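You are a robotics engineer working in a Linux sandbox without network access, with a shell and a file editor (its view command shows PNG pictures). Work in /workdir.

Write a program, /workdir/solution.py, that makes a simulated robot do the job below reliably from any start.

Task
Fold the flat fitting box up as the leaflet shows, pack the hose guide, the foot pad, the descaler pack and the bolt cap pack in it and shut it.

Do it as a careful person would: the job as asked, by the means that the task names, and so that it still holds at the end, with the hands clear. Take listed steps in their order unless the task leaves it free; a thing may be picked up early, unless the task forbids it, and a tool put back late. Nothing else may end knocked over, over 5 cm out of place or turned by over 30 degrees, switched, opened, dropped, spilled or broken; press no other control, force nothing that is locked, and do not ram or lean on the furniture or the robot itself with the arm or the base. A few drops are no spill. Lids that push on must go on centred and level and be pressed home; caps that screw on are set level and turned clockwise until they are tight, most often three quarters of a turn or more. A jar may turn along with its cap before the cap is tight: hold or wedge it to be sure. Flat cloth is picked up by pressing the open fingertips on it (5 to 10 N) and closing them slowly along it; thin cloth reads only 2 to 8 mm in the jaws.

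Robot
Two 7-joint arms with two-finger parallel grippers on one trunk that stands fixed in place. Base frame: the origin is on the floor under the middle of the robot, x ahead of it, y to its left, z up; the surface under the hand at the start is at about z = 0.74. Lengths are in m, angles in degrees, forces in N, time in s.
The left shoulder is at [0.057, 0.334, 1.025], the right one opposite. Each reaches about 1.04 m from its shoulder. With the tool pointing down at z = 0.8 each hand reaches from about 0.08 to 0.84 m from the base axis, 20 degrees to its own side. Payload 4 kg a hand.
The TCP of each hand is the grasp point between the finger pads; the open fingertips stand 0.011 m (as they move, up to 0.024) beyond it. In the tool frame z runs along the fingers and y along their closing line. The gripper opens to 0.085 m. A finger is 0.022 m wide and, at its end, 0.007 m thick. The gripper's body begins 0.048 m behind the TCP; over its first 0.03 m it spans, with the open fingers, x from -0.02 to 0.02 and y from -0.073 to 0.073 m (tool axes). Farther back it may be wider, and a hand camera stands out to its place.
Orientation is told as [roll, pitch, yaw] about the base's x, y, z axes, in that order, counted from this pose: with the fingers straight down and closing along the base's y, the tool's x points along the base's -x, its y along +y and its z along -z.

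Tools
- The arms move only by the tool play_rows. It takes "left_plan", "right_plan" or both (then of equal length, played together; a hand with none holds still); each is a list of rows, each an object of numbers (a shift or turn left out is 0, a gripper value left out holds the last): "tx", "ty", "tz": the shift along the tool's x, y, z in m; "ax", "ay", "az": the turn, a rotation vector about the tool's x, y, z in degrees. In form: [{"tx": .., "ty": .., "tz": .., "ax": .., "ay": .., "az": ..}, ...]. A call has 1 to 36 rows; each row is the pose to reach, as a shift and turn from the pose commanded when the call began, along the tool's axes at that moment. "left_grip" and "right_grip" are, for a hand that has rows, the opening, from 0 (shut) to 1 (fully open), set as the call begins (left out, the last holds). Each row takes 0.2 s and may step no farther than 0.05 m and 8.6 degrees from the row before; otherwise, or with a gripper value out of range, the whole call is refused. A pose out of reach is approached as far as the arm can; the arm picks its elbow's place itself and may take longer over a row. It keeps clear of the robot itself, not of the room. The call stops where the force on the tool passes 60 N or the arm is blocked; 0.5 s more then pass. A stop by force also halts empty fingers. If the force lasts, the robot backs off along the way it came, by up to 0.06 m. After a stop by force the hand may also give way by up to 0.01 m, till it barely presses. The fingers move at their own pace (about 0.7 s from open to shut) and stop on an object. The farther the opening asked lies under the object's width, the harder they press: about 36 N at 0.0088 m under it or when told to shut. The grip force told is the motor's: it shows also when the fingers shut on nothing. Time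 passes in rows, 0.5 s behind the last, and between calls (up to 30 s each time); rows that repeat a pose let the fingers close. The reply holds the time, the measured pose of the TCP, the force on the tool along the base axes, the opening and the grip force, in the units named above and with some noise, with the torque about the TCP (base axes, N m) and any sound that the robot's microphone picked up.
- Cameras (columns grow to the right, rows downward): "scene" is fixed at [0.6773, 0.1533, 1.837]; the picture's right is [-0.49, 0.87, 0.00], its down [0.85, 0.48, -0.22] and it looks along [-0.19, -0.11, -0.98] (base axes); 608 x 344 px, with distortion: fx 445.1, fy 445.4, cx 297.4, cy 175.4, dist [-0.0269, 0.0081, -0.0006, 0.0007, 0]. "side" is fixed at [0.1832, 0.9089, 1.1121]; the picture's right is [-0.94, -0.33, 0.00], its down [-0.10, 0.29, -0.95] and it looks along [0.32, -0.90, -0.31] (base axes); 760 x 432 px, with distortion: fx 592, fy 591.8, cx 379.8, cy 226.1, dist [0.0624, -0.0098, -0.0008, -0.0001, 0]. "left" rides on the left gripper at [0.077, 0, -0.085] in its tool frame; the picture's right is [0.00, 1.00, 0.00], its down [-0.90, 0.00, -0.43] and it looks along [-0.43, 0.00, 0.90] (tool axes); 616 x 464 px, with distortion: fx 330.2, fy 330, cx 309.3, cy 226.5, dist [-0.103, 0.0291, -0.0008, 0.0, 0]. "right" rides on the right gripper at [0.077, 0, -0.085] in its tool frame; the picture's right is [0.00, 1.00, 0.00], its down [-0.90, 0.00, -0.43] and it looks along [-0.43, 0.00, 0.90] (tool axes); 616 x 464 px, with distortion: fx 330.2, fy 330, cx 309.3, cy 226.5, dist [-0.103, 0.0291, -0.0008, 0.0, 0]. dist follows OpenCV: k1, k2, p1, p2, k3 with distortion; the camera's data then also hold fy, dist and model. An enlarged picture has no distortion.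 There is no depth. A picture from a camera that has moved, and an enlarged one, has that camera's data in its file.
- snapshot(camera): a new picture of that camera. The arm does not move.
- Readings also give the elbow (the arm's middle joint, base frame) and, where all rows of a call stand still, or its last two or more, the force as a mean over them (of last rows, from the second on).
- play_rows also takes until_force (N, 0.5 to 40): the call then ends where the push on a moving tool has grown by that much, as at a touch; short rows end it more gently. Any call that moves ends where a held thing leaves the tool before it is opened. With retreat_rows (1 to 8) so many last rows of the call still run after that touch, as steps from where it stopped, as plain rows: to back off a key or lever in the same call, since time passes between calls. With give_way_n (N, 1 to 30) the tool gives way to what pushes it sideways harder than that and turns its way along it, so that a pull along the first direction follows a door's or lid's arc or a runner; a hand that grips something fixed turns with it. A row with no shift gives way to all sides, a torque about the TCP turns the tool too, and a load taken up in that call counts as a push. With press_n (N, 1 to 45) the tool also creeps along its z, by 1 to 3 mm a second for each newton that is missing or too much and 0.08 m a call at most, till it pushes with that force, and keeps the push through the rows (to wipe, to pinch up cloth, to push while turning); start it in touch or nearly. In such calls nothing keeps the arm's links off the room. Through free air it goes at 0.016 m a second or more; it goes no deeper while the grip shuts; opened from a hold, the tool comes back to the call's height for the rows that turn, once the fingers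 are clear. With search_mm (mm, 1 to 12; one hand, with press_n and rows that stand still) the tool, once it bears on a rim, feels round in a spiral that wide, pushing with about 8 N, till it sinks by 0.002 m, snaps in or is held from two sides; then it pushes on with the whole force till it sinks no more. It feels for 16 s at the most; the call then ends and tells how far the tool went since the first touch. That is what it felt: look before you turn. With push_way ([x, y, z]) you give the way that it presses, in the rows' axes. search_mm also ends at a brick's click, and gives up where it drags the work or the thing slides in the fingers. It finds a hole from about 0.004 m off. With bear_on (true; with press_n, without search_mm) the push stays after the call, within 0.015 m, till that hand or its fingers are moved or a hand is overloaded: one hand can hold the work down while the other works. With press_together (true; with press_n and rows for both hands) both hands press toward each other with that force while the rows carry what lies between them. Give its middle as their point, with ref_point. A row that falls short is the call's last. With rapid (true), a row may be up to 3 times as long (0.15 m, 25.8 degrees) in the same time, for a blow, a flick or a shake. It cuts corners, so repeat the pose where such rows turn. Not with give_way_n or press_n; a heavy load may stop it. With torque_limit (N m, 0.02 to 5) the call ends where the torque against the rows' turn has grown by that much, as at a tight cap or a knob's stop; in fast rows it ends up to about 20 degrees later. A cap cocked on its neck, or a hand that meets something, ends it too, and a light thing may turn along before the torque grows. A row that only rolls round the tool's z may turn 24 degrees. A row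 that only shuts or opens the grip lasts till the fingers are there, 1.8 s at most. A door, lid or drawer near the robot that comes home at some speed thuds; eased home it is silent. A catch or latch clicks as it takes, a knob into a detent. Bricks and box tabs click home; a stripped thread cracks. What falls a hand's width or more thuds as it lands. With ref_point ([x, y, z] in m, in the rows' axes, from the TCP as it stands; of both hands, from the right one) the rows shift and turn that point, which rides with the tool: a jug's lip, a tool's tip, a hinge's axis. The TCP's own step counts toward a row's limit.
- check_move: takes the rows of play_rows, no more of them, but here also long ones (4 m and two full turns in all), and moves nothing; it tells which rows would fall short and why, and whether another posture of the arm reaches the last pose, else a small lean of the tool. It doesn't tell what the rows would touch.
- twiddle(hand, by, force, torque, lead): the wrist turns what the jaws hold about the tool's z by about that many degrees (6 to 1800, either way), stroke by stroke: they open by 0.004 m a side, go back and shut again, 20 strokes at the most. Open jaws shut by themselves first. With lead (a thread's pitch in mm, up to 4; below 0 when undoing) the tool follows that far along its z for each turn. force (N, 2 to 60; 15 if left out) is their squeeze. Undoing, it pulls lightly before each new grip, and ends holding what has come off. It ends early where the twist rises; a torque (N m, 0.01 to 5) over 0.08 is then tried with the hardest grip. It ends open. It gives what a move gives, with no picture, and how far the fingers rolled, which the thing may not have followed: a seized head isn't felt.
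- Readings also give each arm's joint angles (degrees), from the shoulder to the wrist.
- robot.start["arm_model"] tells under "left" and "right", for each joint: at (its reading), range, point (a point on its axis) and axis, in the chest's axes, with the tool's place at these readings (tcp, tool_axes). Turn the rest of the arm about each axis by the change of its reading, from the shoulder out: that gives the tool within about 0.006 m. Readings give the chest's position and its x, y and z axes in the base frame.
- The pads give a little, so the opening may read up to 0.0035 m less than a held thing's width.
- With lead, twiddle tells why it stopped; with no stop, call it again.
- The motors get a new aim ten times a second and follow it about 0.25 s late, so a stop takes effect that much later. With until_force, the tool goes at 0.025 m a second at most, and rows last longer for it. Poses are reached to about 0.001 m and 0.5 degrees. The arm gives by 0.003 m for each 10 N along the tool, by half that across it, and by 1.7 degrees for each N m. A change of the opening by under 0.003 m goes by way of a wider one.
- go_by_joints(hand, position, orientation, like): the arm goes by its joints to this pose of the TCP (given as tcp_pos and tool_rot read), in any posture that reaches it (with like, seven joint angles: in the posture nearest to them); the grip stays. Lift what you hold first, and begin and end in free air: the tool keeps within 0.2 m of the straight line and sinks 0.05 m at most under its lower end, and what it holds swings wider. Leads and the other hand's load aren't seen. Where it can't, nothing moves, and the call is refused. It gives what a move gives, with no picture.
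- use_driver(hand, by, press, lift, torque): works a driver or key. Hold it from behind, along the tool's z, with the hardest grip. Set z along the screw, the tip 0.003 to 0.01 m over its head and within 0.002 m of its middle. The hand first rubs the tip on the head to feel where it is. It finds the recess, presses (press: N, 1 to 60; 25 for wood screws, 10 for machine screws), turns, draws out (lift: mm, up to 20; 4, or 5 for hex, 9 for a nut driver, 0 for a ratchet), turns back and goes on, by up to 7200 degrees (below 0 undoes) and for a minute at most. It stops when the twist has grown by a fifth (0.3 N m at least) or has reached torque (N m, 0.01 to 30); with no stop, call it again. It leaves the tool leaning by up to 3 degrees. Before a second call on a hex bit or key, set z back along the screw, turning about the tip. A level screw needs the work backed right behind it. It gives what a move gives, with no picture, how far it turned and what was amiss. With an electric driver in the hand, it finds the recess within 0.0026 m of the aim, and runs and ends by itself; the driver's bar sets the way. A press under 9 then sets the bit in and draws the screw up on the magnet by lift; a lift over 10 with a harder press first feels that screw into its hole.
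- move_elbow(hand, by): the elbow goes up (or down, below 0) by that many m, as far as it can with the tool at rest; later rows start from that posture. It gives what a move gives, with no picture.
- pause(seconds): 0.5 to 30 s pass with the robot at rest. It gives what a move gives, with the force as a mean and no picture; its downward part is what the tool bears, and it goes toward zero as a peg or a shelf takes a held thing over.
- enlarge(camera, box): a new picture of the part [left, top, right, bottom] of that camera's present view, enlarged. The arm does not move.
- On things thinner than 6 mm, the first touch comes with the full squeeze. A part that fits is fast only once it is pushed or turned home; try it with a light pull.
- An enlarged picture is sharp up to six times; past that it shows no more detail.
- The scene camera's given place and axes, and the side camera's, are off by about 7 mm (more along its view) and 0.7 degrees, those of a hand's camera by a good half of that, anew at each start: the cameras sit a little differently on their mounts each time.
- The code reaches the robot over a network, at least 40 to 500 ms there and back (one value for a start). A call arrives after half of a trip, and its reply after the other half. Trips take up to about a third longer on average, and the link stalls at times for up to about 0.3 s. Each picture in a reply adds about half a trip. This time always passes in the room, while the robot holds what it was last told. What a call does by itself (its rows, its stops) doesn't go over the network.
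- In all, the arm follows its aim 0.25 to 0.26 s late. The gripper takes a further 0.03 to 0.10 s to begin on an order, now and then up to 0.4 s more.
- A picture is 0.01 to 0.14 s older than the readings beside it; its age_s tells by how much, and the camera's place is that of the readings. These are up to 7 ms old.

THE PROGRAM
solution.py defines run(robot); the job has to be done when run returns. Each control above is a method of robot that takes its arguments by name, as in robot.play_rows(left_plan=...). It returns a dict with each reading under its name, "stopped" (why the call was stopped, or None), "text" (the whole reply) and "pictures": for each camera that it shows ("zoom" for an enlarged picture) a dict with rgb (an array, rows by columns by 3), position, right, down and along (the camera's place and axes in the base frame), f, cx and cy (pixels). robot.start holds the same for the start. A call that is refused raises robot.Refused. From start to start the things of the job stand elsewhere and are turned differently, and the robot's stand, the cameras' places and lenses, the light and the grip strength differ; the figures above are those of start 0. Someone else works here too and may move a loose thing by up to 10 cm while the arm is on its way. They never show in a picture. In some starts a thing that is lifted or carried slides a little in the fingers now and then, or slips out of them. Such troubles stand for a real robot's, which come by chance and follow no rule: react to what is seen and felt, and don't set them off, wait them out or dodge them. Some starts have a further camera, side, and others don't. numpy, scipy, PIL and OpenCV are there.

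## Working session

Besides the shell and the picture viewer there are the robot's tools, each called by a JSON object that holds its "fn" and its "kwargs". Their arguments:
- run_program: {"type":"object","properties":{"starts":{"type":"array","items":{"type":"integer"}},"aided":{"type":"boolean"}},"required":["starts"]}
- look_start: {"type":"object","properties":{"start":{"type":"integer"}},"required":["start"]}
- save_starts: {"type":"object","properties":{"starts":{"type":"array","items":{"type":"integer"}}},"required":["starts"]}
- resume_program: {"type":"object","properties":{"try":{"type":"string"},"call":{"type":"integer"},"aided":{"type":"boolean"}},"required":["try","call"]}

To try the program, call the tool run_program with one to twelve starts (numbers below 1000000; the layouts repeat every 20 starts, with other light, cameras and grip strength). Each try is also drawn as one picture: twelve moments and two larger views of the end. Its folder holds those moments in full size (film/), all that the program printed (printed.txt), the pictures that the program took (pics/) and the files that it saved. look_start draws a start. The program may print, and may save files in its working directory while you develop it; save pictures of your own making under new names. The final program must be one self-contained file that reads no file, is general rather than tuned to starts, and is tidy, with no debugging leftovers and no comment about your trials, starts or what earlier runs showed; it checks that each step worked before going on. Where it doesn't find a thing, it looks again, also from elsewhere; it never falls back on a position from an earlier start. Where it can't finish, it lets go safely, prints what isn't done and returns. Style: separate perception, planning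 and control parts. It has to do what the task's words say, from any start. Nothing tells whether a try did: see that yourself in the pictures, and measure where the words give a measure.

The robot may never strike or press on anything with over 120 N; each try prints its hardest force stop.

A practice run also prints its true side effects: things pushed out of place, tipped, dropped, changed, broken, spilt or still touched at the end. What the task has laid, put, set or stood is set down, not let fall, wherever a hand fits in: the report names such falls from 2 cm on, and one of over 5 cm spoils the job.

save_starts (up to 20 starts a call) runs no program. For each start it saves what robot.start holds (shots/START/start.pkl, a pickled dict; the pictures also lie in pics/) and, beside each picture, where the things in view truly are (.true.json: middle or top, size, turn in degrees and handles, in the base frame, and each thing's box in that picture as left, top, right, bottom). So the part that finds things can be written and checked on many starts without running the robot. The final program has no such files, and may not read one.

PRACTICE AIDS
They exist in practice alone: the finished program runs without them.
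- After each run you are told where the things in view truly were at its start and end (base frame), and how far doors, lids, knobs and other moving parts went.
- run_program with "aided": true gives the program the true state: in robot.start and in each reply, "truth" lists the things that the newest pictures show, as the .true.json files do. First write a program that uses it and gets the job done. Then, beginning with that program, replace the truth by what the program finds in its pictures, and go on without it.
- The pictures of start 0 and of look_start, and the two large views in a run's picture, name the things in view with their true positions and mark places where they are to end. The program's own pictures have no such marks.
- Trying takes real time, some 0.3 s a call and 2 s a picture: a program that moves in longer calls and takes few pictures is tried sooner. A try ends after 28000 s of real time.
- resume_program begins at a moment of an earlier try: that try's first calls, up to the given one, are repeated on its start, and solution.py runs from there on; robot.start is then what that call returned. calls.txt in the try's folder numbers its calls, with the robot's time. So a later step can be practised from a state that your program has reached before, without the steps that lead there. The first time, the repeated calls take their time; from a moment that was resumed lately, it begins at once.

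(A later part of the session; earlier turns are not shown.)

```bash
cd /workdir; ls; ls runs | tail -12; wc -l src/*.py; cat mka.sh mkf.sh lg3.sh sm.sh
```

```text
__pycache__
dev
geo.py
last.sh
lay.py
lg.sh
lg2.sh
lg3.sh
lk.py
mk.sh
mka.sh
mkf.sh
mont.py
ortho_items.py
pics
runs
shots
sm.sh
solution.py
src
start0
060_start114
060_start115
060_start116
060_start117
060_start118
060_start130
061_start122
061_start125
061_start126
061_start128
061_start135
061_start139
  127 src/a_geometry.py
  115 src/b_things.py
   45 src/c_aided.py
  400 src/c_perception.py
  314 src/d_planning.py
  172 src/e_control.py
  469 src/f_job.py
  111 src/z_dev.py
 1753 total
#!/bin/bash
cd /workdir/src; cat a_geometry.py b_things.py c_perception.py d_planning.py e_control.py f_job.py z_dev.py > ../solution.py; python3 -m py_compile ../solution.py
#!/bin/bash
cd /workdir/src; cat a_geometry.py b_things.py c_perception.py d_planning.py e_control.py f_job.py > ../solution.py; python3 -m py_compile ../solution.py
#!/bin/bash
# lg3.sh run from_step to_step [width]
sed -n "/^=== step $2 /,/^=== step $(($3+1)) /p" /workdir/runs/$1/log.txt | cut -c1-${4:-170}
#!/bin/bash
# sm.sh runprefix : troubles and notable lines
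for d in /workdir/runs/$1*; do echo "## $(basename $d) $(grep -oE '^[0-9]+ [0-9]+s' $d/log.txt | tail -1)"; grep -E "PRINT|MOVED|LOST|NONE|REFUSED|Error|${2:-xxxx}" $d/log.txt | cut -c1-200; done
```

```bash
cd /workdir; cat src/f_job.py
```

```text
# ======================================================================== the job

# Where a hand bears down to keep the box in place, and where the other one waits meanwhile.
Hold = namedtuple('Hold', 'hand place yaw lean force waiting')

FOR_FAR_SIDE = Hold(RIGHT, (0, -45, CARD), 0, 35, 42, ((90, 50, TRAVEL), 90))
FOR_NEAR_SIDE = Hold(LEFT, (0, 45, CARD), 180, 35, 42, ((-90, -50, TRAVEL), -90))
FOR_FRONT = Hold(RIGHT, (0, -35, CARD), 0, 30, 40, ((60, 130, TRAVEL), 15, Y * 15))
FOR_LID_EDGES = Hold(LEFT, (0, -170, CARD), 180, 35, 42, ((60, -290, TRAVEL), -90))
FOR_RAISING = Hold(LEFT, (50, 73.5, 56), 180, 40, 30, ((0, -340, TRAVEL), -180, -Y * 32))
FOR_SHUTTING = Hold(LEFT, (50, 73.5, 56), 180, 40, 30, ((-35, -380, 190), -35, -Y * 30))

# Places and yaws of the left and the right hand for looking at the whole table.
SURVEY = ((((-20, 90, 280), 15), ((-20, -270, 280), -15)),
          (((0, 130, 260), 180), ((0, -270, 240), -180)),
          (((0, 215, 270), 90), ((0, -360, 270), -90)),
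          (((0, 110, 240), 90), ((0, -270, 240), -90)))

LOCKED = dict.fromkeys(('front', 'ridge', 'inner', 'far side', 'near side', 'far front ear', 'near front ear'), 90)
UNROLLED = {'front': 50, 'ridge': 8, 'inner': 80}
SPRUNG = 18     # a panel that stands up this far lets the shut fingers in behind it
RAISED = 36     # the front wall stays up this far once it has stood upright
HELD_UP = 80    # only its tabs keep the front wall up this far
LID_UP = 17     # from this angle of the back wall on, the shut fingers get in under the lid
TRIES = 5


def require(condition, trouble):
    if not condition:
        raise Trouble(trouble)


def springs_back_to(crease):
    return 0.62 * crease - 4


class Job:
    """The steps of the job. Each ends by checking its effect, and can be begun again after any trouble."""

    def __init__(self, robot):
        self.robot, self.rig = robot, Rig(robot)
        self.reach, self.eyes = Reach(self.rig.shoulder, self.rig.shortfall), Eyes(robot, self.rig)
        self.box, self.spots = None, {}
        self.held, self.gripping, self.retries = None, None, 0

    def steps(self):
        """Each step's name, what does it, and the panels that it moves."""
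        steps = [('find the blank', self.survey, ())]
        for su, hold in ((FAR, FOR_FAR_SIDE), (NEAR, FOR_NEAR_SIDE)):
            panels = [f'{END[su]} {panel}' for panel in ('side', 'front ear', 'back ear')]
            steps.append((f'fold the {panels[0]}', partial(self.fold_side, su, hold), panels))
        for su, sv, which in ((NEAR, -1, 'back'), (FAR, -1, 'back'), (FAR, 1, 'front'), (NEAR, 1, 'front')):
            panels = [f'{END[su]} side', f'{END[su]} {which} ear']
            steps.append((f'fold the {panels[1]}', partial(self.fold_ear, su, sv, *panels), panels))
        steps.append(('roll the front wall', self.roll_front, ('front', 'inner')))
        for name in ('far wing', 'near wing', 'flap'):
            steps.append((f'fold the {name}', partial(self.fold_lid_edge, name), (name,)))
        steps.append(('raise the lid', self.raise_lid, ('back', 'lid', 'flap')))
        steps += [(f'pack the {name}', partial(self.pack, name), ()) for name in PARTS]
        return steps + [('shut the lid', self.shut_lid, ('back', 'lid', 'flap'))]

    def attempt(self, what, step, panels):
        """Does a step; after trouble, lets go, looks afresh and begins it again. Tells whether it got done."""
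        for self.retries in range(TRIES):
            try:
                if self.retries and self.box:
                    self.look_afresh(panels)
                step()
                return True
            except (Trouble, self.robot.Refused) as trouble:
                print(f'Trouble in "{what}": {trouble}')
                self.withdraw()
        return False

    # ------------------------------------------------------------------ looking

    def look(self, expected=None):
        """Brings the box up to date; `expected` gives the panels that have moved, with their likely angles."""
        expected = expected or {}
        box = self.box.folded(expected)
        self.box = self.eyes.track(box, self.eyes.views_of(box), list(expected))

    def travel(self, aims, **options):
        """Takes hands to aims in the free air."""
        self.rig.go({hand: way_over(self.rig.aim[hand], aim, self.box) for hand, aim in aims.items()},
                    slack=np.inf, **options)

    def view_from(self, poses):
        self.travel({hand: self.box.aim(*pose) for hand, pose in zip(HANDS, poses)}, rest=2)
        return self.eyes.snapshots(*HANDS, SCENE)

    def look_round(self):
        return [view for poses in SURVEY for view in self.view_from(poses)]

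    def look_afresh(self, panels):
        views = self.view_from(SURVEY[-1])
        self.raise_elbows(hand for hand in HANDS if self.rig.joints[hand][5] < 10)
        self.box = self.eyes.track(self.box, views, panels)

    def raise_elbows(self, hands):
        """Gives arms the posture that they work in: the elbow up, the wrist bent down."""
        for hand in hands:
            aside = OWN_SIDE[hand] * 260 + (0.5 * self.box.centre[1] if self.box else 0)
            self.rig.take_posture(hand, Aim((400, aside, 1050), OWN_SIDE[hand] * 45), (0, 15, -10, 90, 5, 75, 110))

    def survey(self):
        eyes = self.eyes
        self.box = None if self.retries else eyes.find_blank(eyes.first_views)
        self.raise_elbows(HANDS)
        self.box = self.box or eyes.find_blank(eyes.snapshots(*HANDS, SCENE))
        require(self.box, 'the blank is not to be seen')
        views = self.look_round()
        self.box = eyes.calibrate(self.box, views, height_doubt=10)
        self.box = eyes.calibrate(self.feel_height(), views, height_doubt=0.01)
        self.spots = eyes.find_parts(PARTS, views, self.box)

    def feel_height(self):
        """The box at the height that a touch on its lid tells."""
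        rig, box = self.rig, self.box
        rig.go({RIGHT: [box.aim((0, -190, height), -90) for height in (TRAVEL, 25)]}, grip={RIGHT: 0}, rest=1)
        require(rig.move({RIGHT: box.aim((0, -190, -20), -90)}, until_force=3), 'the blank is not to be felt')
        rig.pause(0.5)
        height = rig.where(RIGHT)[2] - CARD
        rig.go({RIGHT: box.aim((0, -190, TRAVEL), -90)}, rest=1)
        return Box((*box.centre[:2], height), box.yaw)

    # ------------------------------------------------------------------ holding and letting go

    def hold(self, hold):
        """Bears down on the box with the shut fingers of one hand, while the other one gets ready."""
        if self.held is hold:
            return
        self.let_go()
        rig, hand, other = self.rig, hold.hand, HANDS[hold.hand == LEFT]

        def over(height):
            return self.box.aim(vec(*hold.place) + Z * height, hold.yaw, Y * OWN_SIDE[hand] * hold.lean)

        for _ in range(3):
            above = over(TRAVEL - hold.place[2])
            self.travel({hand: above, other: self.box.aim(*hold.waiting)}, grip={hand: 0}, rest=2)
            self.look()
            if gap(above.frame, over(TRAVEL - hold.place[2]).frame)[0] < 15:
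                break
        rig.go({hand: [over(50), over(10)]}, step=30, rest=1)
        self.held = hold
        rig.press(hand, -Z, hold.force, bear_on=True)
        rig.press(hand, -Z, hold.force, rows=5, shift=0.6 * rig.force[hand] * (1, 1, 0), bear_on=True)
        self.look()
        miss = self.box.local(rig.where(hand)) - hold.place
        require(length(miss[:2]) < 15 and abs(miss[2]) < 8 and rig.force[hand][2] > hold.force / 2,
                'the hand does not bear on the box')

    def let_go(self):
        if self.held:
            hand, self.held = self.held.hand, None
            self.rise(hand)

    def rise(self, hand):
        rig = self.rig
        rig.relax(hand, 18)
        rig.go({hand: rig.aim[hand].plus(Z * max(0, TRAVEL - self.box.local(rig.aim[hand].place)[2]))})

    def withdraw(self):
        """Sets down what a hand still grips, and draws both hands back along their fingers."""
        rig = self.rig
        try:
            if self.gripping:
                hand, opening = self.gripping
                rig.move({hand: rig.aim[hand].plus(-Z * self.box.local(rig.where(hand))[2])}, until_force=3)
                rig.move({hand: rig.aim[hand]}, grip={hand: opening}, rest=4)
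            for hand in HANDS if self.box else ():
                height = self.box.local(rig.where(hand))[2]
                if height < TRAVEL + 40:
                    rig.relax(hand)
                    back = rig.aim[hand].plus(-rig.aim[hand].axes[:, 2] * np.clip(TRAVEL - height, 50, 100))
                    rig.move({hand: [back, back.plus(Z * 40)]}, step=20, rest=2)
        except (Trouble, self.robot.Refused) as trouble:
            print(f'Trouble in letting go: {trouble}')
        self.held = self.gripping = None

    # ------------------------------------------------------------------ sides, wings and flap

    def lift_edge(self, hand, name, along, yaw, top=62):
        """Presses an open finger against a flat panel's edge and takes the edge up."""
        rig, plan = self.rig, EdgeFold(self.box, name, along, yaw)
        rig.go({hand: plan.open_at(6, 75)}, grip={hand: OPEN}, rest=2)
        rig.go({hand: plan.open_at(6, 4)}, step=25, rest=1)
        rig.press(hand, -Z, 3, rows=7)
        if self.box.local(rig.where(hand))[2] > CARD / 2:
            rig.go({hand: plan.making_room()}, step=15, rest=1)
            rig.press(hand, -Z, 3, rows=7)
        rig.press(hand, self.box.axes @ -plan.out, 13, rows=12)
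        rig.go({hand: plan.lifting(rig.aim[hand], top)}, rest=2)
        rig.go({hand: plan.letting_go()}, step=15, rest=2)
        self.look({name: springs_back_to(top)})
        require(self.box.folds[name] > SPRUNG, f'the edge of the {name} did not come up')

    def crease(self, hand, name, along, yaw, goal):
        """Takes a sprung panel over to the angle `goal` with the shut fingers, and keeps it there a while."""
        rig, plan = self.rig, EdgeFold(self.box, name, along, yaw)
        start = self.box.folds[name] - 9
        sideways = np.abs(np.cross(plan.out, Z)) * (OWN_SIDE[hand] if plan.out[0] else -1)
        options = [(out, sideways * aside) for out, aside in ((8, 0), (4, 0), (4, 10), (0, 10), (0, 20), (-4, 22))]
        leans = self.reach.choose(hand, options, lambda option: plan.hooking(start, option))
        above, *behind = plan.hooking(start, leans)
        rig.go({hand: above}, grip={hand: 0}, rest=3)
        angle = min(135, goal)
        rig.go({hand: behind + [plan.shut_at(a, leans) for a in np.linspace(start, angle, 14)[1:]]}, step=25, rest=1)
        for _ in range(8):
            short = goal - plan.angle_at(rig.where(hand), leans)
            if short < 1.5 or length(rig.force[hand]) > 28:
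                break
            angle += min(12, 1.4 * short)
            rig.go({hand: plan.shut_at(angle, leans)}, rest=1)
        rig.pause(4)
        rig.go({hand: [plan.shut_at(a, leans) for a in (140, 120, 100, 85) if a < goal]
                + [plan.shut_at(75, leans).plus(Z * 45)]})
        rig.go({hand: self.box.aim(plan.hinge - plan.out * 25 + Z * TRAVEL, yaw)}, rest=2)

    def fold_edge(self, hand, name, along, yaw, goal, least, pushed_along=()):
        """Folds a panel until it stays at the angle `least` or more."""
        if self.box.folds[name] >= least:
            return
        if self.box.folds[name] <= SPRUNG:
            self.lift_edge(hand, name, along, yaw)
        else:
            goal += 3 * self.retries
        self.crease(hand, name, along, yaw, goal)
        self.look({name: springs_back_to(goal), **dict(pushed_along)})
        require(self.box.folds[name] >= least, f'the {name} springs back too far')

    def fold_side(self, su, hold):
        self.hold(hold)
        ears = {f'{END[su]} {which} ear': -42 for which in ('front', 'back')}
        self.fold_edge(LEFT if su == FAR else RIGHT, f'{END[su]} side', su * 35, su * 90, 159, 86, ears)

    def fold_lid_edge(self, name):
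        self.hold(FOR_LID_EDGES)
        if name == 'flap':
            self.rig.go({RIGHT: self.box.aim((0, -320, TRAVEL), -180)})
            self.fold_edge(RIGHT, name, 0, -180, 100, 50)
        else:
            self.rig.go({RIGHT: self.box.aim((60 * PANELS[name].out[0], -280, TRAVEL), -90)})
            self.fold_edge(RIGHT, name, -245, -90, 153, 84)

    # ------------------------------------------------------------------ ears

    def fold_ear(self, su, sv, side, name):
        hand, hold, goal, least = (LEFT, FOR_FRONT, 150, 79) if sv > 0 else (RIGHT, FOR_NEAR_SIDE, 163, 86)
        if self.box.folds[name] >= least:
            return
        self.hold(hold)
        rig, start, goal = self.rig, self.box.folds[name] - 14, goal + 3 * self.retries

        def sweep(lean):
            return ear_sweep(self.box, su, sv, self.box.folds[side], 15 * sv, lean)

        behind = sweep(self.reach.choose(hand, (15, 20, 25, 30), lambda lean: [sweep(lean)(start)]))
        rig.go({hand: [behind(start, TRAVEL - 10), behind(start, 65)]}, grip={hand: 0}, rest=2)
        rig.go({hand: [behind(a) for a in np.linspace(start, goal, 20)]}, step=25, rest=2)
        rig.pause(3)
        rig.go({hand: [behind(goal - 25), behind(goal - 50), behind(goal - 65, 10), behind(goal - 70, 60),
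                       behind(goal - 70, 100)]}, rest=2)
        self.look({side: 89, name: 89})
        require(self.box.folds[name] >= least, f'the {name} springs back too far')

    # ------------------------------------------------------------------ the front wall

    def raise_front(self):
        rig = self.rig
        if self.box.folds['inner'] <= SPRUNG:
            rig.go({LEFT: EdgeFold(self.box, 'inner', 0, FrontRoll.YAW).open_at(6, TRAVEL)})
            self.lift_edge(LEFT, 'inner', 0, FrontRoll.YAW, 68)
        above, *way = FrontRoll(self.box).raising()
        rig.go({LEFT: above}, grip={LEFT: 0}, rest=3)
        rig.go({LEFT: way}, step=20, rest=1)
        rig.pause(2)
        rig.go({LEFT: [way[-1].plus(self.box.axes @ vec(0, 55, -5)), way[-1].plus(self.box.axes @ vec(0, 80, 50))]},
               step=25, rest=2)
        self.look({'front': 52, 'inner': self.box.folds['inner']})
        require(self.box.folds['front'] >= RAISED, 'the front wall did not come up')

    def roll_front(self):
        """Rolls the front wall over the ears and locks it. It stands upright only if its tabs hold."""
        if self.box.folds['front'] < HELD_UP:
            self.rig.heard = ''
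            self.hold(FOR_FRONT)
            if self.box.folds['front'] < RAISED:
                self.raise_front()
            self.pinch_front()
            self.press_tabs_home()
            self.box = self.box.folded(LOCKED)
            self.look({'front': 90})
        self.box = self.box.folded(UNROLLED if self.box.folds['front'] < HELD_UP else LOCKED)
        require(self.box.folds['front'] >= HELD_UP, 'the front wall sprang open')
        if 'click' not in self.rig.heard:
            self.hold(FOR_RAISING)
            self.rig.press(LEFT, -Z, 42)
            self.let_go()

    def pinch_front(self):
        rig, plan = self.rig, FrontRoll(self.box)
        above, *way = plan.rolling()
        rig.go({LEFT: above}, grip={LEFT: plan.OPENING}, rest=2)
        rig.go({LEFT: way}, step=25, rest=2)
        self.box = self.box.folded(UNROLLED)
        self.gripping = (LEFT, OPEN)
        for aim, grip in plan.pinching():
            rig.go({LEFT: aim}, grip={LEFT: grip}, rest=3 if grip else 5)
        require(6 < rig.opening[LEFT] < 24, 'the rolled wall is not between the fingers')

    def press_tabs_home(self):
        """The right hand presses on top of the rolled wall, which the left one keeps closed with a light pinch."""
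        rig = self.rig
        rig.press(LEFT, -Z, 22, bear_on=True)
        self.let_go()
        for inward, lean, pinch in ((3, (-12, -20), 8.5), (1, (-12, -12), 10), (3, (-6, -24), 6)):
            v = self.box.local(rig.where(LEFT))[1] - inward
            rig.go({RIGHT: [self.box.aim((-60, 20, 115), 0, (-12, -22))]
                    + [self.box.aim((-52, v, height), 0, lean) for height in (100, 70)]}, rest=2)
            rig.press(RIGHT, -Z, 15, rows=6, bear_on=True)
            rig.relax(LEFT)
            rig.go({LEFT: rig.aim[LEFT]}, grip={LEFT: pinch}, rest=3)
            for force in (25, 33, 41):
                rig.press(RIGHT, -Z, force, rows=6, shift=0.6 * rig.force[RIGHT] * (1, 1, 0))
            self.rise(RIGHT)
            if 'click' in rig.heard:
                break
        rig.relax(LEFT)
        rig.go({LEFT: rig.aim[LEFT]}, grip={LEFT: 30 if 'click' in rig.heard else OPEN}, rest=4)
        self.gripping = None
        rig.go({LEFT: rig.aim[LEFT].plus(Z * 105), RIGHT: self.box.aim((-80, -120, TRAVEL), -30)}, rest=2)

    # ------------------------------------------------------------------ the lid

    def raise_lid(self):
        rig = self.rig
        if self.box.folds['back'] > LID_UP:
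            return
        self.hold(FOR_RAISING)
        options = ((0, 28), (-20, 28), (-40, 22), (-40, 12))
        plan = self.reach.choose(RIGHT, [LidRaising(self.box, *option) for option in options], LidRaising.whole)
        above, *way = plan.reaching()
        rig.go({RIGHT: above}, grip={RIGHT: plan.OPENING}, rest=2)
        rig.go({RIGHT: way}, step=20, rest=1)
        self.gripping = (RIGHT, plan.OPENING)
        rig.go({RIGHT: rig.aim[RIGHT]}, grip={RIGHT: 0}, rest=4)
        rig.go({RIGHT: plan.lifting()}, laden=True, step=20, rest=1)
        rig.pause(4)
        rig.go({RIGHT: plan.lowering()}, laden=True, step=25, rest=1)
        rig.go({RIGHT: rig.aim[RIGHT]}, grip={RIGHT: 60}, rest=3)
        self.gripping = None
        rig.go({RIGHT: [rig.aim[RIGHT].plus(-rig.aim[RIGHT].axes[:, 2] * 60), self.box.aim((0, -380, 190), -180)]},
               step=30, rest=2)
        self.let_go()
        self.box = self.box.folded({'lid': 2})
        self.look({'back': 28, 'lid': 2, 'flap': plan.flap})
        require(self.box.folds['back'] > LID_UP, 'the lid fell back')

    def shut_lid(self):
        rig = self.rig
        if self.box.folds['back'] + self.box.folds['lid'] < 160:
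            self.tuck_flap()
        plan = LidClosing(self.box, self.box.folds['flap'])
        rig.go({RIGHT: [plan.on_top(height) for height in (TRAVEL, 95, 76)]}, step=12, grip={RIGHT: 0}, rest=1)
        if self.held:
            rig.go({LEFT: [rig.here(LEFT), rig.here(LEFT).plus(self.box.axes @ vec(0, 50, 70))]}, step=20, rest=2)
            self.held = None
        rig.go({RIGHT: plan.on_top(63 - self.retries)}, step=8, rest=4)
        rig.go({RIGHT: plan.on_top(TRAVEL)})
        rig.go({LEFT: self.box.aim((0, 190, 160), 180), RIGHT: self.box.aim((0, -190, 160), -180)}, rest=2)
        self.box = self.box.folded({'back': 89, 'flap': 88})
        self.look({'lid': 91})
        require(self.box.folds['lid'] > 86, 'the lid is not down')

    def tuck_flap(self):
        """Brings the lid over, and steers its flap in behind the front wall."""
        rig = self.rig
        self.hold(FOR_SHUTTING)
        plan = LidClosing(self.box, self.box.folds['flap'])
        rig.go({RIGHT: plan.behind(180 - self.box.folds['back'] - self.box.folds['lid'])}, step=30, grip={RIGHT: 0})
        rig.go({RIGHT: plan.standing_up()}, step=25, rest=1)
        rig.go({RIGHT: plan.coming_over()}, step=20, rest=1)
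        rig.go({RIGHT: plan.tucking(self.reach.choose(RIGHT, (8, 4, 0, -4, -8), plan.tucking))}, step=12, rest=1)
        rig.go({RIGHT: rig.aim[RIGHT].plus(self.box.axes @ vec(0, 14, 4))}, step=20, rest=1)
        rig.go({RIGHT: [rig.aim[RIGHT].plus(Z * 50), plan.on_top(TRAVEL)]}, rest=2)
        self.box = self.box.folded({'back': 88, 'flap': 92})
        self.look({'lid': 82})
        require(self.box.folds['lid'] > 72, 'the flap did not stay in')

    # ------------------------------------------------------------------ packing

    def grasp(self, name, hand):
        others = [placed(PARTS[other], spot) for other, spot in self.spots.items() if spot and other != name]
        return grasp_for(name, hand, self.spots[name], self.box, np.vstack([self.box.rim(5), *others]))

    def hover_over(self, name):
        """Brings a hand over a part and finds it from there. Gives the hand and its grasp."""
        if self.retries > 1:
            self.spots[name] = None
        for _ in range(4):
            if not self.spots[name]:
                self.spots.update(self.eyes.find_parts([name], self.look_round(), self.box))
            before = self.spots[name]
            require(before, f'the {name} is not to be seen')
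            u, v, _ = self.box.local(before.centre)
            hand = LEFT if v > 81 or (v > -81 and u > -89 and PARTS[name].slot[0] > 0) else RIGHT
            other, grasp = HANDS[hand == LEFT], self.grasp(name, hand)
            if hand == LEFT and self.box.local(self.rig.aim[other].place)[1] > -200:
                self.travel({other: self.box.aim((0, -380, 170), -90)})
            if hand == RIGHT and self.box.local(self.rig.aim[other].place)[1] < 200:
                self.travel({other: self.box.aim((0, 220, 170), 90)})
            self.travel({hand: grasp.aim.plus(Z * TRAVEL)}, grip={hand: grasp.opening}, rest=2)
            self.spots[name] = self.eyes.find_part(name, hand, before.centre, self.box, 110)
            if self.spots[name] and gap(self.grasp(name, hand).aim.frame, grasp.aim.frame)[0] < 20:
                return hand, self.grasp(name, hand)
        raise Trouble(f'the {name} does not stay put')

    def pack(self, name):
        rig, part = self.rig, PARTS[name]
        hand, grasp = self.hover_over(name)
        spot = self.spots[name]
        rig.go({hand: [grasp.aim.plus(Z * height) for height in (TRAVEL, 62)]}, grip={hand: grasp.opening})
        rig.go({hand: grasp.aim.plus(Z * 18)}, step=20, rest=1)
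        rig.move({hand: grasp.aim}, until_force=8)
        require(rig.where(hand)[2] < grasp.aim.place[2] + 5, f'the fingers do not get down beside the {name}')
        self.gripping = (hand, grasp.opening)
        rig.go({hand: rig.aim[hand]}, grip={hand: part.width - 12}, rest=4)
        require(abs(rig.opening[hand] - part.width) < 6, f'the fingers missed the {name}')
        try:
            self.carry_in(name, hand, spot, grasp.aim)
        finally:
            place = self.box.local(rig.where(hand))
            self.spots[name] = Spot(self.box.world((*place[:2], 0)), spot.yaw + rig.aim[hand].yaw - grasp.aim.yaw)
            if rig.opening[hand] < part.width - 6:
                self.gripping = None
        goal = rig.aim[hand]
        rig.go({hand: goal}, grip={hand: part.width + 7}, rest=3)
        self.gripping = None
        rig.go({hand: [goal.plus(Z * 25), goal.plus(Z * TRAVEL)]}, step=25, rest=2)
        self.spots[name] = spot = self.eyes.find_part(name, hand, goal.place, self.box, 40)
        require(spot and length(self.box.local(spot.centre)[:2] - part.slot) < 14, f'the {name} is not in its place')

    def carry_in(self, name, hand, spot, grip):
        """Takes a gripped part into the box and down until the floor bears it."""
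        rig = self.rig
        rig.go({hand: grip.plus(Z * (CARRY_LOW - GRIP_HEIGHT))}, laden=True, step=20)
        way = way_to_box(hand, rig.aim[hand], setting_down(name, hand, spot, grip, self.box), self.box)
        rig.go({hand: way}, laden=True, step=28, rest=2)
        self.look()
        goal = setting_down(name, hand, spot, grip, self.box)
        height = rig.aim[hand].place[2] - goal.place[2]
        rig.go({hand: [goal.plus(Z * min(60, height)), goal.plus(Z * 22)]}, laden=True, step=20, rest=1)
        rig.move({hand: goal.plus(-Z * 4)}, until_force=2.5)
        require(rig.where(hand)[2] < goal.place[2] + 12, f'the {name} does not get down to the floor')
        require(rig.opening[hand] > PARTS[name].width - 6, f'the {name} slipped out of the fingers')


def run(robot):
    job = Job(robot)
    steps = job.steps()
    while steps and job.attempt(*steps[0]):
        steps.pop(0)
    if steps:
        print('Not done: ' + '; '.join(what for what, _, _ in steps) + '.')
    else:
        print('The box is folded, packed and shut.')
```

```bash
cd /workdir; cat src/a_geometry.py src/b_things.py src/e_control.py
```

```text
"""Folds the flat fitting box, packs four parts into it and shuts it.

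Lengths are in mm, angles in degrees, forces in N. The box frame has its origin under the
middle of the box's floor; u points away from the robot, v toward the front wall, z up.

Parts of this file: geometry, the things of the job, perception, planning, control, the job.
"""
import re
from collections import namedtuple
from functools import partial

import cv2
import numpy as np
from scipy.spatial.transform import Rotation

# ======================================================================== geometry

LEFT, RIGHT = 'left', 'right'
HANDS = (LEFT, RIGHT)
X, Y, Z = np.eye(3)
TOOL_DOWN = np.diag([-1.0, 1.0, -1.0])
OPEN = 85.0
WRIST_TO_TCP = 310.0


class Trouble(Exception):
    """A step did not have the effect that it should have."""


def vec(*values):
    return np.array(values, float)


def sin(angle):
    return np.sin(np.radians(angle))


def cos(angle):
    return np.cos(np.radians(angle))


def bearing(y, x):
    return np.degrees(np.arctan2(y, x))


def length(vector, **options):
    return np.linalg.norm(vector, **options)


def wrapped(angle, lowest=-180.0, period=360.0):
    return (angle - lowest) % period + lowest


def turn(rotation_vector):
    return cv2.Rodrigues(np.radians(np.asarray(rotation_vector, float)))[0]


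def frame(rotation, origin):
    matrix = np.eye(4)
    matrix[:3, :3], matrix[:3, 3] = rotation, origin
    return matrix


def turn_about(point, rotation_vector):
    rotation = turn(rotation_vector)
    return frame(rotation, point - rotation @ point)


def carry(matrix, points):
    return np.asarray(points, float) @ matrix[:3, :3].T + matrix[:3, 3]


def gap(a, b):
    """Distance and angle between two frames."""
    cosine = (np.trace(a[:3, :3].T @ b[:3, :3]) - 1) / 2
    return length(a[:3, 3] - b[:3, 3]), np.degrees(np.arccos(np.clip(cosine, -1, 1)))


def rim_of(outline, spacing):
    """Points spread along a flat outline, and the outward direction at each."""
    corners = np.c_[outline, np.zeros(len(outline))]
    sides = np.roll(corners, -1, axis=0) - corners
    sense = np.sign(np.cross(corners, sides)[:, 2].sum())
    ends = np.cumsum(length(sides, axis=1))
    ways = np.arange(spacing / 2, ends[-1], spacing)
    on = np.searchsorted(ends, ways)
    along = sides[on] / length(sides[on], axis=1, keepdims=True)
    return corners[on] + sides[on] - along * (ends[on] - ways)[:, None], sense * np.cross(along, Z)


def tip(opening=0.0, side=0):
    """The end of a pad's face (side 1 or -1), or the middle between both, in the tool frame."""
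    return vec(0, side * opening / 2, np.sqrt(57.5 ** 2 - (opening / 2 - 5.7) ** 2) - 33.7)


def tip_ball(opening, side):
    """The middle of the 7 mm thick end of one finger, in the tool frame."""
    return tip(opening, side) + vec(0, side * 3.5, -3.5)


class Aim:
    """A pose of the tool: where one of its points is, its yaw, and which way its top leans."""

    def __init__(self, place, yaw, lean=(0, 0), point=None):
        self.place, self.yaw, self.lean = np.array(place, float), float(yaw), vec(*lean[:2], 0)
        self.point = tip() if point is None else np.array(point, float)
        self.axes = turn(vec(-self.lean[1], self.lean[0], 0)) @ turn(Z * self.yaw) @ TOOL_DOWN
        self.frame = frame(self.axes, self.place - self.axes @ self.point)
        self.wrist = carry(self.frame, -Z * WRIST_TO_TCP)

    @staticmethod
    def of(tool, near_yaw, point):
        up = -tool[:3, 2]
        aside = length(up[:2])
        lean = vec(up[0], up[1], 0) / max(aside, 1e-9) * bearing(aside, up[2])
        level = turn(np.cross(Z, lean)).T @ tool[:3, :3] @ TOOL_DOWN
        yaw = wrapped(bearing(level[1, 0], level[0, 0]), near_yaw - 180)
        return Aim(carry(tool, point), yaw, lean, point)

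    def plus(self, shift):
        return Aim(self.place + shift, self.yaw, self.lean, self.point)

    def toward(self, other, share):
        place = carry(self.frame, other.point)
        return Aim(place + (other.place - place) * share, self.yaw + (other.yaw - self.yaw) * share,
                   self.lean + (other.lean - self.lean) * share, other.point)


# ======================================================================== the things of the job

CARD = 3.0
FAR, NEAR = 1, -1
END = {FAR: 'far', NEAR: 'near'}

Panel = namedtuple('Panel', 'parent hinge out reach outline')


def _panels():
    """The blank's panels as they lie flat, each after the panel that it hangs on."""
    def mirrored(half):
        return half + [(-u, v) for u, v in reversed(half)]

    def panel(parent, hinge, out, reach, outline):
        return Panel(parent, vec(*hinge, CARD / 2), out, reach, np.array(outline, float))

    panels = {
        'floor': panel(None, (0, 0), Y, 0, mirrored([(89, -81.5), (89, 81.5)])),
        'front': panel('floor', (0, 81.5), Y, 53, mirrored([(90, 81.5), (90, 134.5)])),
        'ridge': panel('front', (0, 134.5), Y, 6.9, mirrored([(88, 134.5), (88, 141.4)])),
        'inner': panel('ridge', (0, 141.4), Y, 50.1, mirrored(
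            [(86, 141.4), (83, 191.5), (65, 191.5), (65, 194.5), (31, 194.5), (31, 191.5)])),
        'back': panel('floor', (0, -81.5), -Y, 53.1, mirrored([(89, -81.5), (89, -134.6)])),
        'lid': panel('back', (0, -134.6), -Y, 153, mirrored([(85, -134.6), (85, -287.6)])),
        'flap': panel('lid', (0, -287.6), -Y, 45.4, mirrored([(80, -287.6), (68, -333)])),
    }
    side = [(89, -79), (142, -79), (142, 79), (89, 79)]
    ear = [(91.5, 78), (140, 78), (140, 118), (130, 138), (91.5, 138)]
    wing = [(84.5, -142), (93.5, -143.6), (101.5, -149.6), (111.5, -159.6), (120.5, -174.6),
            (129.5, -191), (129.5, -264), (84.5, -281)]
    for su, end in END.items():
        panels[f'{end} side'] = panel('floor', (su * 89, 0), su * X, 53, [(su * u, v) for u, v in side])
        panels[f'{end} wing'] = panel('lid', (su * 84.5, 0), su * X, 45, [(su * u, v) for u, v in wing])
        for sv, which in ((1, 'front'), (-1, 'back')):
            panels[f'{end} {which} ear'] = panel(f'{end} side', (0, sv * 78), sv * Y, 60,
                                                 [(su * u, sv * v) for u, v in ear])
    return panels


PANELS = _panels()


class Box:
    """Where the box stands and how far each of its panels is folded."""

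    def __init__(self, centre, yaw, folds=None):
        self.centre, self.yaw = np.array(centre, float), float(yaw)
        self.folds = dict(folds or dict.fromkeys(PANELS, 0.0))
        self.axes = turn(Z * self.yaw)

    def world(self, points):
        return self.centre + np.asarray(points, float) @ self.axes.T

    def local(self, points):
        return (points - self.centre) @ self.axes

    def aim(self, place, yaw, lean=(0, 0), point=None):
        return Aim(self.world(place), self.yaw + yaw, self.axes @ vec(*lean[:2], 0), point)

    def folded(self, folds):
        return Box(self.centre, self.yaw, {**self.folds, **folds})

    def frames(self):
        """For each panel, the frame that takes it from the flat blank to its place in the room."""
        frames = {None: frame(self.axes, self.centre)}
        for name, panel in PANELS.items():
            axis = vec(panel.out[1], -panel.out[0], 0)
            frames[name] = frames[panel.parent] @ turn_about(panel.hinge, axis * self.folds[name])
        return np.array([frames[name] for name in PANELS])

    def rim(self, spacing=15):
        """Points of the room along the edges of all panels."""
        return np.vstack([carry(panel_frame, rim_of(panel.outline, spacing)[0] + Z * CARD / 2)
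                          for panel_frame, panel in zip(self.frames(), PANELS.values())])

    def surrounds(self, points):
        return np.all(np.abs(self.local(points)[..., :2]) < (89, 81), axis=-1)


PART_HEIGHT = 17.0

# A part is gripped at `grip`, across its `width`, along the direction `across` of its own frame.
# It looks the same when turned by `period`.
Part = namedtuple('Part', 'colour outline period grip across width slot')
Spot = namedtuple('Spot', 'centre yaw')


def _arc(radius, first, last, count, centre_y=0.0):
    return [(radius * cos(a), centre_y + radius * sin(a)) for a in np.linspace(first, last, count)]


def _oblong(long, wide):
    return np.array([(long, -wide), (long, wide), (-long, wide), (-long, -wide)]) / 2


def _horseshoe():
    foot = [(-31, -20.5), (-32.6, -20.5), (-32.6, -25.5), (-19.2, -25.5), (-19.2, -20.5), (-20.6, -20.5)]
    return np.array(_arc(31, 0, 180, 10, -5.5) + foot + _arc(20.6, 180, 0, 10, -5.5)
                    + [(-x, y) for x, y in reversed(foot)])


PARTS = {
    'hose guide': Part('grey', _horseshoe(), 360, vec(0, -5.5, 0), 0, 62, (27, 30)),
    'foot pad': Part('black', np.array(_arc(23.5, 0, 345, 24)), 1, vec(0, 0, 0), None, 47, (32, -34)),
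    'descaler pack': Part('green', _oblong(66, 42), 180, vec(0, 0, 0), 90, 42, (-37, -32)),
    'bolt cap pack': Part('blue', _oblong(52, 38), 180, vec(0, 0, 0), 90, 38, (-39, 34)),
}


def placed(part, spot):
    """Points along the top edge of a part that lies at a spot."""
    return spot.centre + rim_of(part.outline, 4)[0] @ turn(Z * spot.yaw).T + Z * PART_HEIGHT


# ======================================================================== control

GIVE = 0.62     # mm that an arm gives for each newton at the fingertips
OUT_OF_REACH = 'out of reach'


class Rig:
    """Moves the arms along lists of aims and keeps track of their readings."""

    def __init__(self, robot):
        self.robot = robot
        self.tool, self.force, self.opening, self.joints, self.elbow = {}, {}, {}, {}, {}
        self.heard = ''
        self.read(robot.start)
        self.aim = {hand: Aim.of(self.tool[hand], 0, tip()) for hand in HANDS}
        self._goal, self._left_over = {}, {}
        chest = frame(np.array(robot.start['chest axes']).T, 1000 * np.array(robot.start['chest position']))
        self.shoulder = {hand: carry(chest, 1000 * np.array(robot.start['arm_model'][hand]['point'][1]))
                         for hand in HANDS}

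    def read(self, reply, use_mean=True):
        for hand in HANDS:
            rotation = Rotation.from_euler('xyz', reply[f'{hand}_tool_rot'], degrees=True).as_matrix()
            self.tool[hand] = frame(rotation @ TOOL_DOWN, 1000 * np.array(reply[f'{hand}_tcp_pos']))
            mean = reply.get(f'{hand}_mean force') if use_mean else None
            self.force[hand] = np.array(reply[f'{hand}_wrist_force'] if mean is None else mean)
            self.opening[hand] = 1000 * reply[f'{hand}_gripper_width']
            self.joints[hand] = np.array(reply[f'{hand}_joint angles'])
            self.elbow[hand] = 1000 * np.array(reply[f'{hand}_elbow'])
        self.heard += ' '.join(re.findall(r'heard:.*', reply['text']))
        return reply

    def where(self, hand, point=None):
        """The measured place of a point of the tool; by default, of the one last aimed with."""
        return carry(self.tool[hand], self.aim[hand].point if point is None else point)

    def here(self, hand):
        return Aim.of(self.tool[hand], self.aim[hand].yaw, self.aim[hand].point)

    def _unloaded(self, hand):
        """Where the tool would be without the load on it, which is where it is told to be."""
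        load = self.force[hand]
        return self.here(hand).plus(-GIVE * load * (length(load) > 2))

    def pause(self, seconds):
        self.read(self.robot.pause(seconds=seconds))

    def take_posture(self, hand, aim, joints):
        orientation = Rotation.from_matrix(aim.axes @ TOOL_DOWN).as_euler('xyz', degrees=True)
        try:
            self.read(self.robot.go_by_joints(hand=hand, position=list(aim.frame[:3, 3] / 1000),
                                              orientation=list(orientation), like=list(joints)))
        except self.robot.Refused:
            return False
        self.aim[hand] = Aim.of(self.tool[hand], aim.yaw, tip())
        return True

    def move(self, paths, step=45, grip=None, rest=0, way=None, **options):
        """Takes each hand along its aims. Tells why it stopped early, or None."""
        rows = self._rows(paths, step, rest)
        grip = grip or {}
        self._goal = {hand: aims[-1] for hand, aims in rows.items()}
        while any(rows.values()):
            done, stopped = self._play({h: r[:36] for h, r in rows.items()}, grip, way, options)
            rows, grip = {hand: aims[done:] for hand, aims in rows.items()}, {}
            if stopped:
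                self._left_over = {hand: aims or self._goal[hand] for hand, aims in rows.items()}
                return stopped
        if rest and not options:
            for hand in paths:
                self._true_up(hand)
        return None

    def go(self, paths, laden=False, slack=20, **options):
        """Like move, where nothing should stop the hands. Only a laden hand has anything to lose.

        Rows that are out of reach are skipped, but the hands must end within `slack` of their last aims.
        """
        stopped = self.move(paths, **options)
        options.pop('grip', None)
        for _ in range(4):
            if stopped and (OUT_OF_REACH in stopped and self._miss() > 20 or 'left the tool' in stopped and not laden):
                stopped = self.move(self._left_over, **options)
        if stopped and not (OUT_OF_REACH in stopped and self._miss() <= slack):
            raise Trouble(f'a move was stopped: {stopped}')

    def shortfall(self, hand, aims):
        """By how much the arm would fall short on its way along these aims."""
        plan = self._plan(hand, [eased(aim, self.shoulder[hand]) for aim in aims])
        try:
            text = self.robot.check_move(**{f'{hand}_plan': plan})['text']
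        except self.robot.Refused:
            return np.inf
        return 1000 * sum(map(float, re.findall(r'short by ([\d.]+) m', text))) + ('fall short' in text)

    def press(self, hand, way, force, rows=8, shift=0, **options):
        """Pushes along a direction of the room until the hand bears with that force."""
        self.move({hand: [self.aim[hand].plus(shift)] * rows}, way=way, press_n=force, **options)

    def relax(self, hand, rise=0):
        """Ends a push: takes the load off the hand where it is, and lifts it."""
        aim = self.aim[hand]
        self.aim[hand] = aim.plus(Z * (self._unloaded(hand).place - aim.place)[2])
        self.go({hand: self.here(hand).plus(Z * rise)}, step=20, rest=2)

    def _miss(self):
        return max(length(self.where(hand, goal.point) - goal.place) for hand, goal in self._goal.items())

    def _true_up(self, hand):
        """At rest in free air the readings tell where the arm is told to be."""
        distance, angle = gap(self.aim[hand].frame, self.tool[hand])
        if length(self.force[hand]) < 1.5 and angle > 1.0:
            self.aim[hand] = self.here(hand)
        elif length(self.force[hand]) < 1.5 and distance > 1.5:
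            self.aim[hand] = self.aim[hand].plus(self.where(hand) - self.aim[hand].place)

    def _rows(self, paths, step, rest):
        """The paths cut into equally many rows for each hand, each short enough to be played."""
        paths = {hand: path if isinstance(path, list) else [path] for hand, path in paths.items()}
        legs = max(map(len, paths.values()))
        paths = {hand: [self.aim[hand]] + path + path[-1:] * (legs - len(path)) for hand, path in paths.items()}
        rows = {hand: path[:1] for hand, path in paths.items()}
        for leg in range(legs):
            count = 1 + int(max(abs(path[leg].yaw - path[leg + 1].yaw) for path in paths.values()) / 90)
            for _ in range(20):
                cut = {hand: [eased(path[leg].toward(path[leg + 1], (k + 1) / count), self.shoulder[hand])
                              for k in range(count)] for hand, path in paths.items()}
                excess = max(max(np.divide(gap(a.frame, b.frame), (step, 8.3)))
                             for hand, aims in cut.items() for a, b in zip(rows[hand][-1:] + aims, aims))
                if excess <= 1.001:
                    break
                count = min(200, max(count + 1, int(count * excess)))
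            for hand in rows:
                rows[hand] += cut[hand]
        return {hand: aims[1:] + aims[-1:] * rest for hand, aims in rows.items()}

    def _plan(self, hand, aims):
        """Aims as rows: shifts and turns from the pose that the arm is told to hold."""
        steps = [np.linalg.inv(self.aim[hand].frame) @ aim.frame for aim in aims]
        rows = [np.r_[step[:3, 3] / 1000, Rotation.from_matrix(step[:3, :3]).as_rotvec(degrees=True)] for step in steps]
        return [dict(zip(('tx', 'ty', 'tz', 'ax', 'ay', 'az'), row.tolist())) for row in rows]

    def _play(self, rows, grip, way, options):
        """One call. Tells how many rows it has dealt with, and why it stopped early."""
        call = dict(options)
        for hand, aims in rows.items():
            call[f'{hand}_plan'] = self._plan(hand, aims)
            if hand in grip:
                call[f'{hand}_grip'] = float(np.clip(grip[hand] / OPEN, 0, 1))
            if way is not None:
                call['push_way'] = (way @ self.aim[hand].axes).tolist()
        reply = self.read(self.robot.play_rows(**call), use_mean=way is None)
        stopped = reply['stopped'] or ' '.join(re.findall(OUT_OF_REACH + '.*', reply['text'])) or None
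        named = re.search(r'row (\d+)', stopped or '')
        last = min(len(aims), int(named.group(1))) if named else len(aims)
        for hand, aims in rows.items():
            before, self.aim[hand] = ([self.aim[hand]] + aims)[last - 1:last + 1]
            self._follow_up(hand, before, stopped, way)
        return last - bool(reply['stopped']), stopped

    def _follow_up(self, hand, before, stopped, way):
        """Works out the pose that the arm is now told to hold, since the next rows count from it."""
        aim, unloaded = self.aim[hand], self._unloaded(hand)
        if stopped and "on the row's line" in stopped:
            line = aim.frame[:3, 3] - before.frame[:3, 3]
            gone = unloaded.frame[:3, 3] - before.frame[:3, 3]
            self.aim[hand] = before.toward(aim, gone @ line / (line @ line) if line @ line > 1e-3 else 1)
        elif way is not None and not stopped:
            self.aim[hand] = aim.plus(way * ((unloaded.frame - aim.frame)[:3, 3] @ way))
        elif stopped or gap(aim.frame, unloaded.frame)[0] > 12:
            self.aim[hand] = unloaded
```

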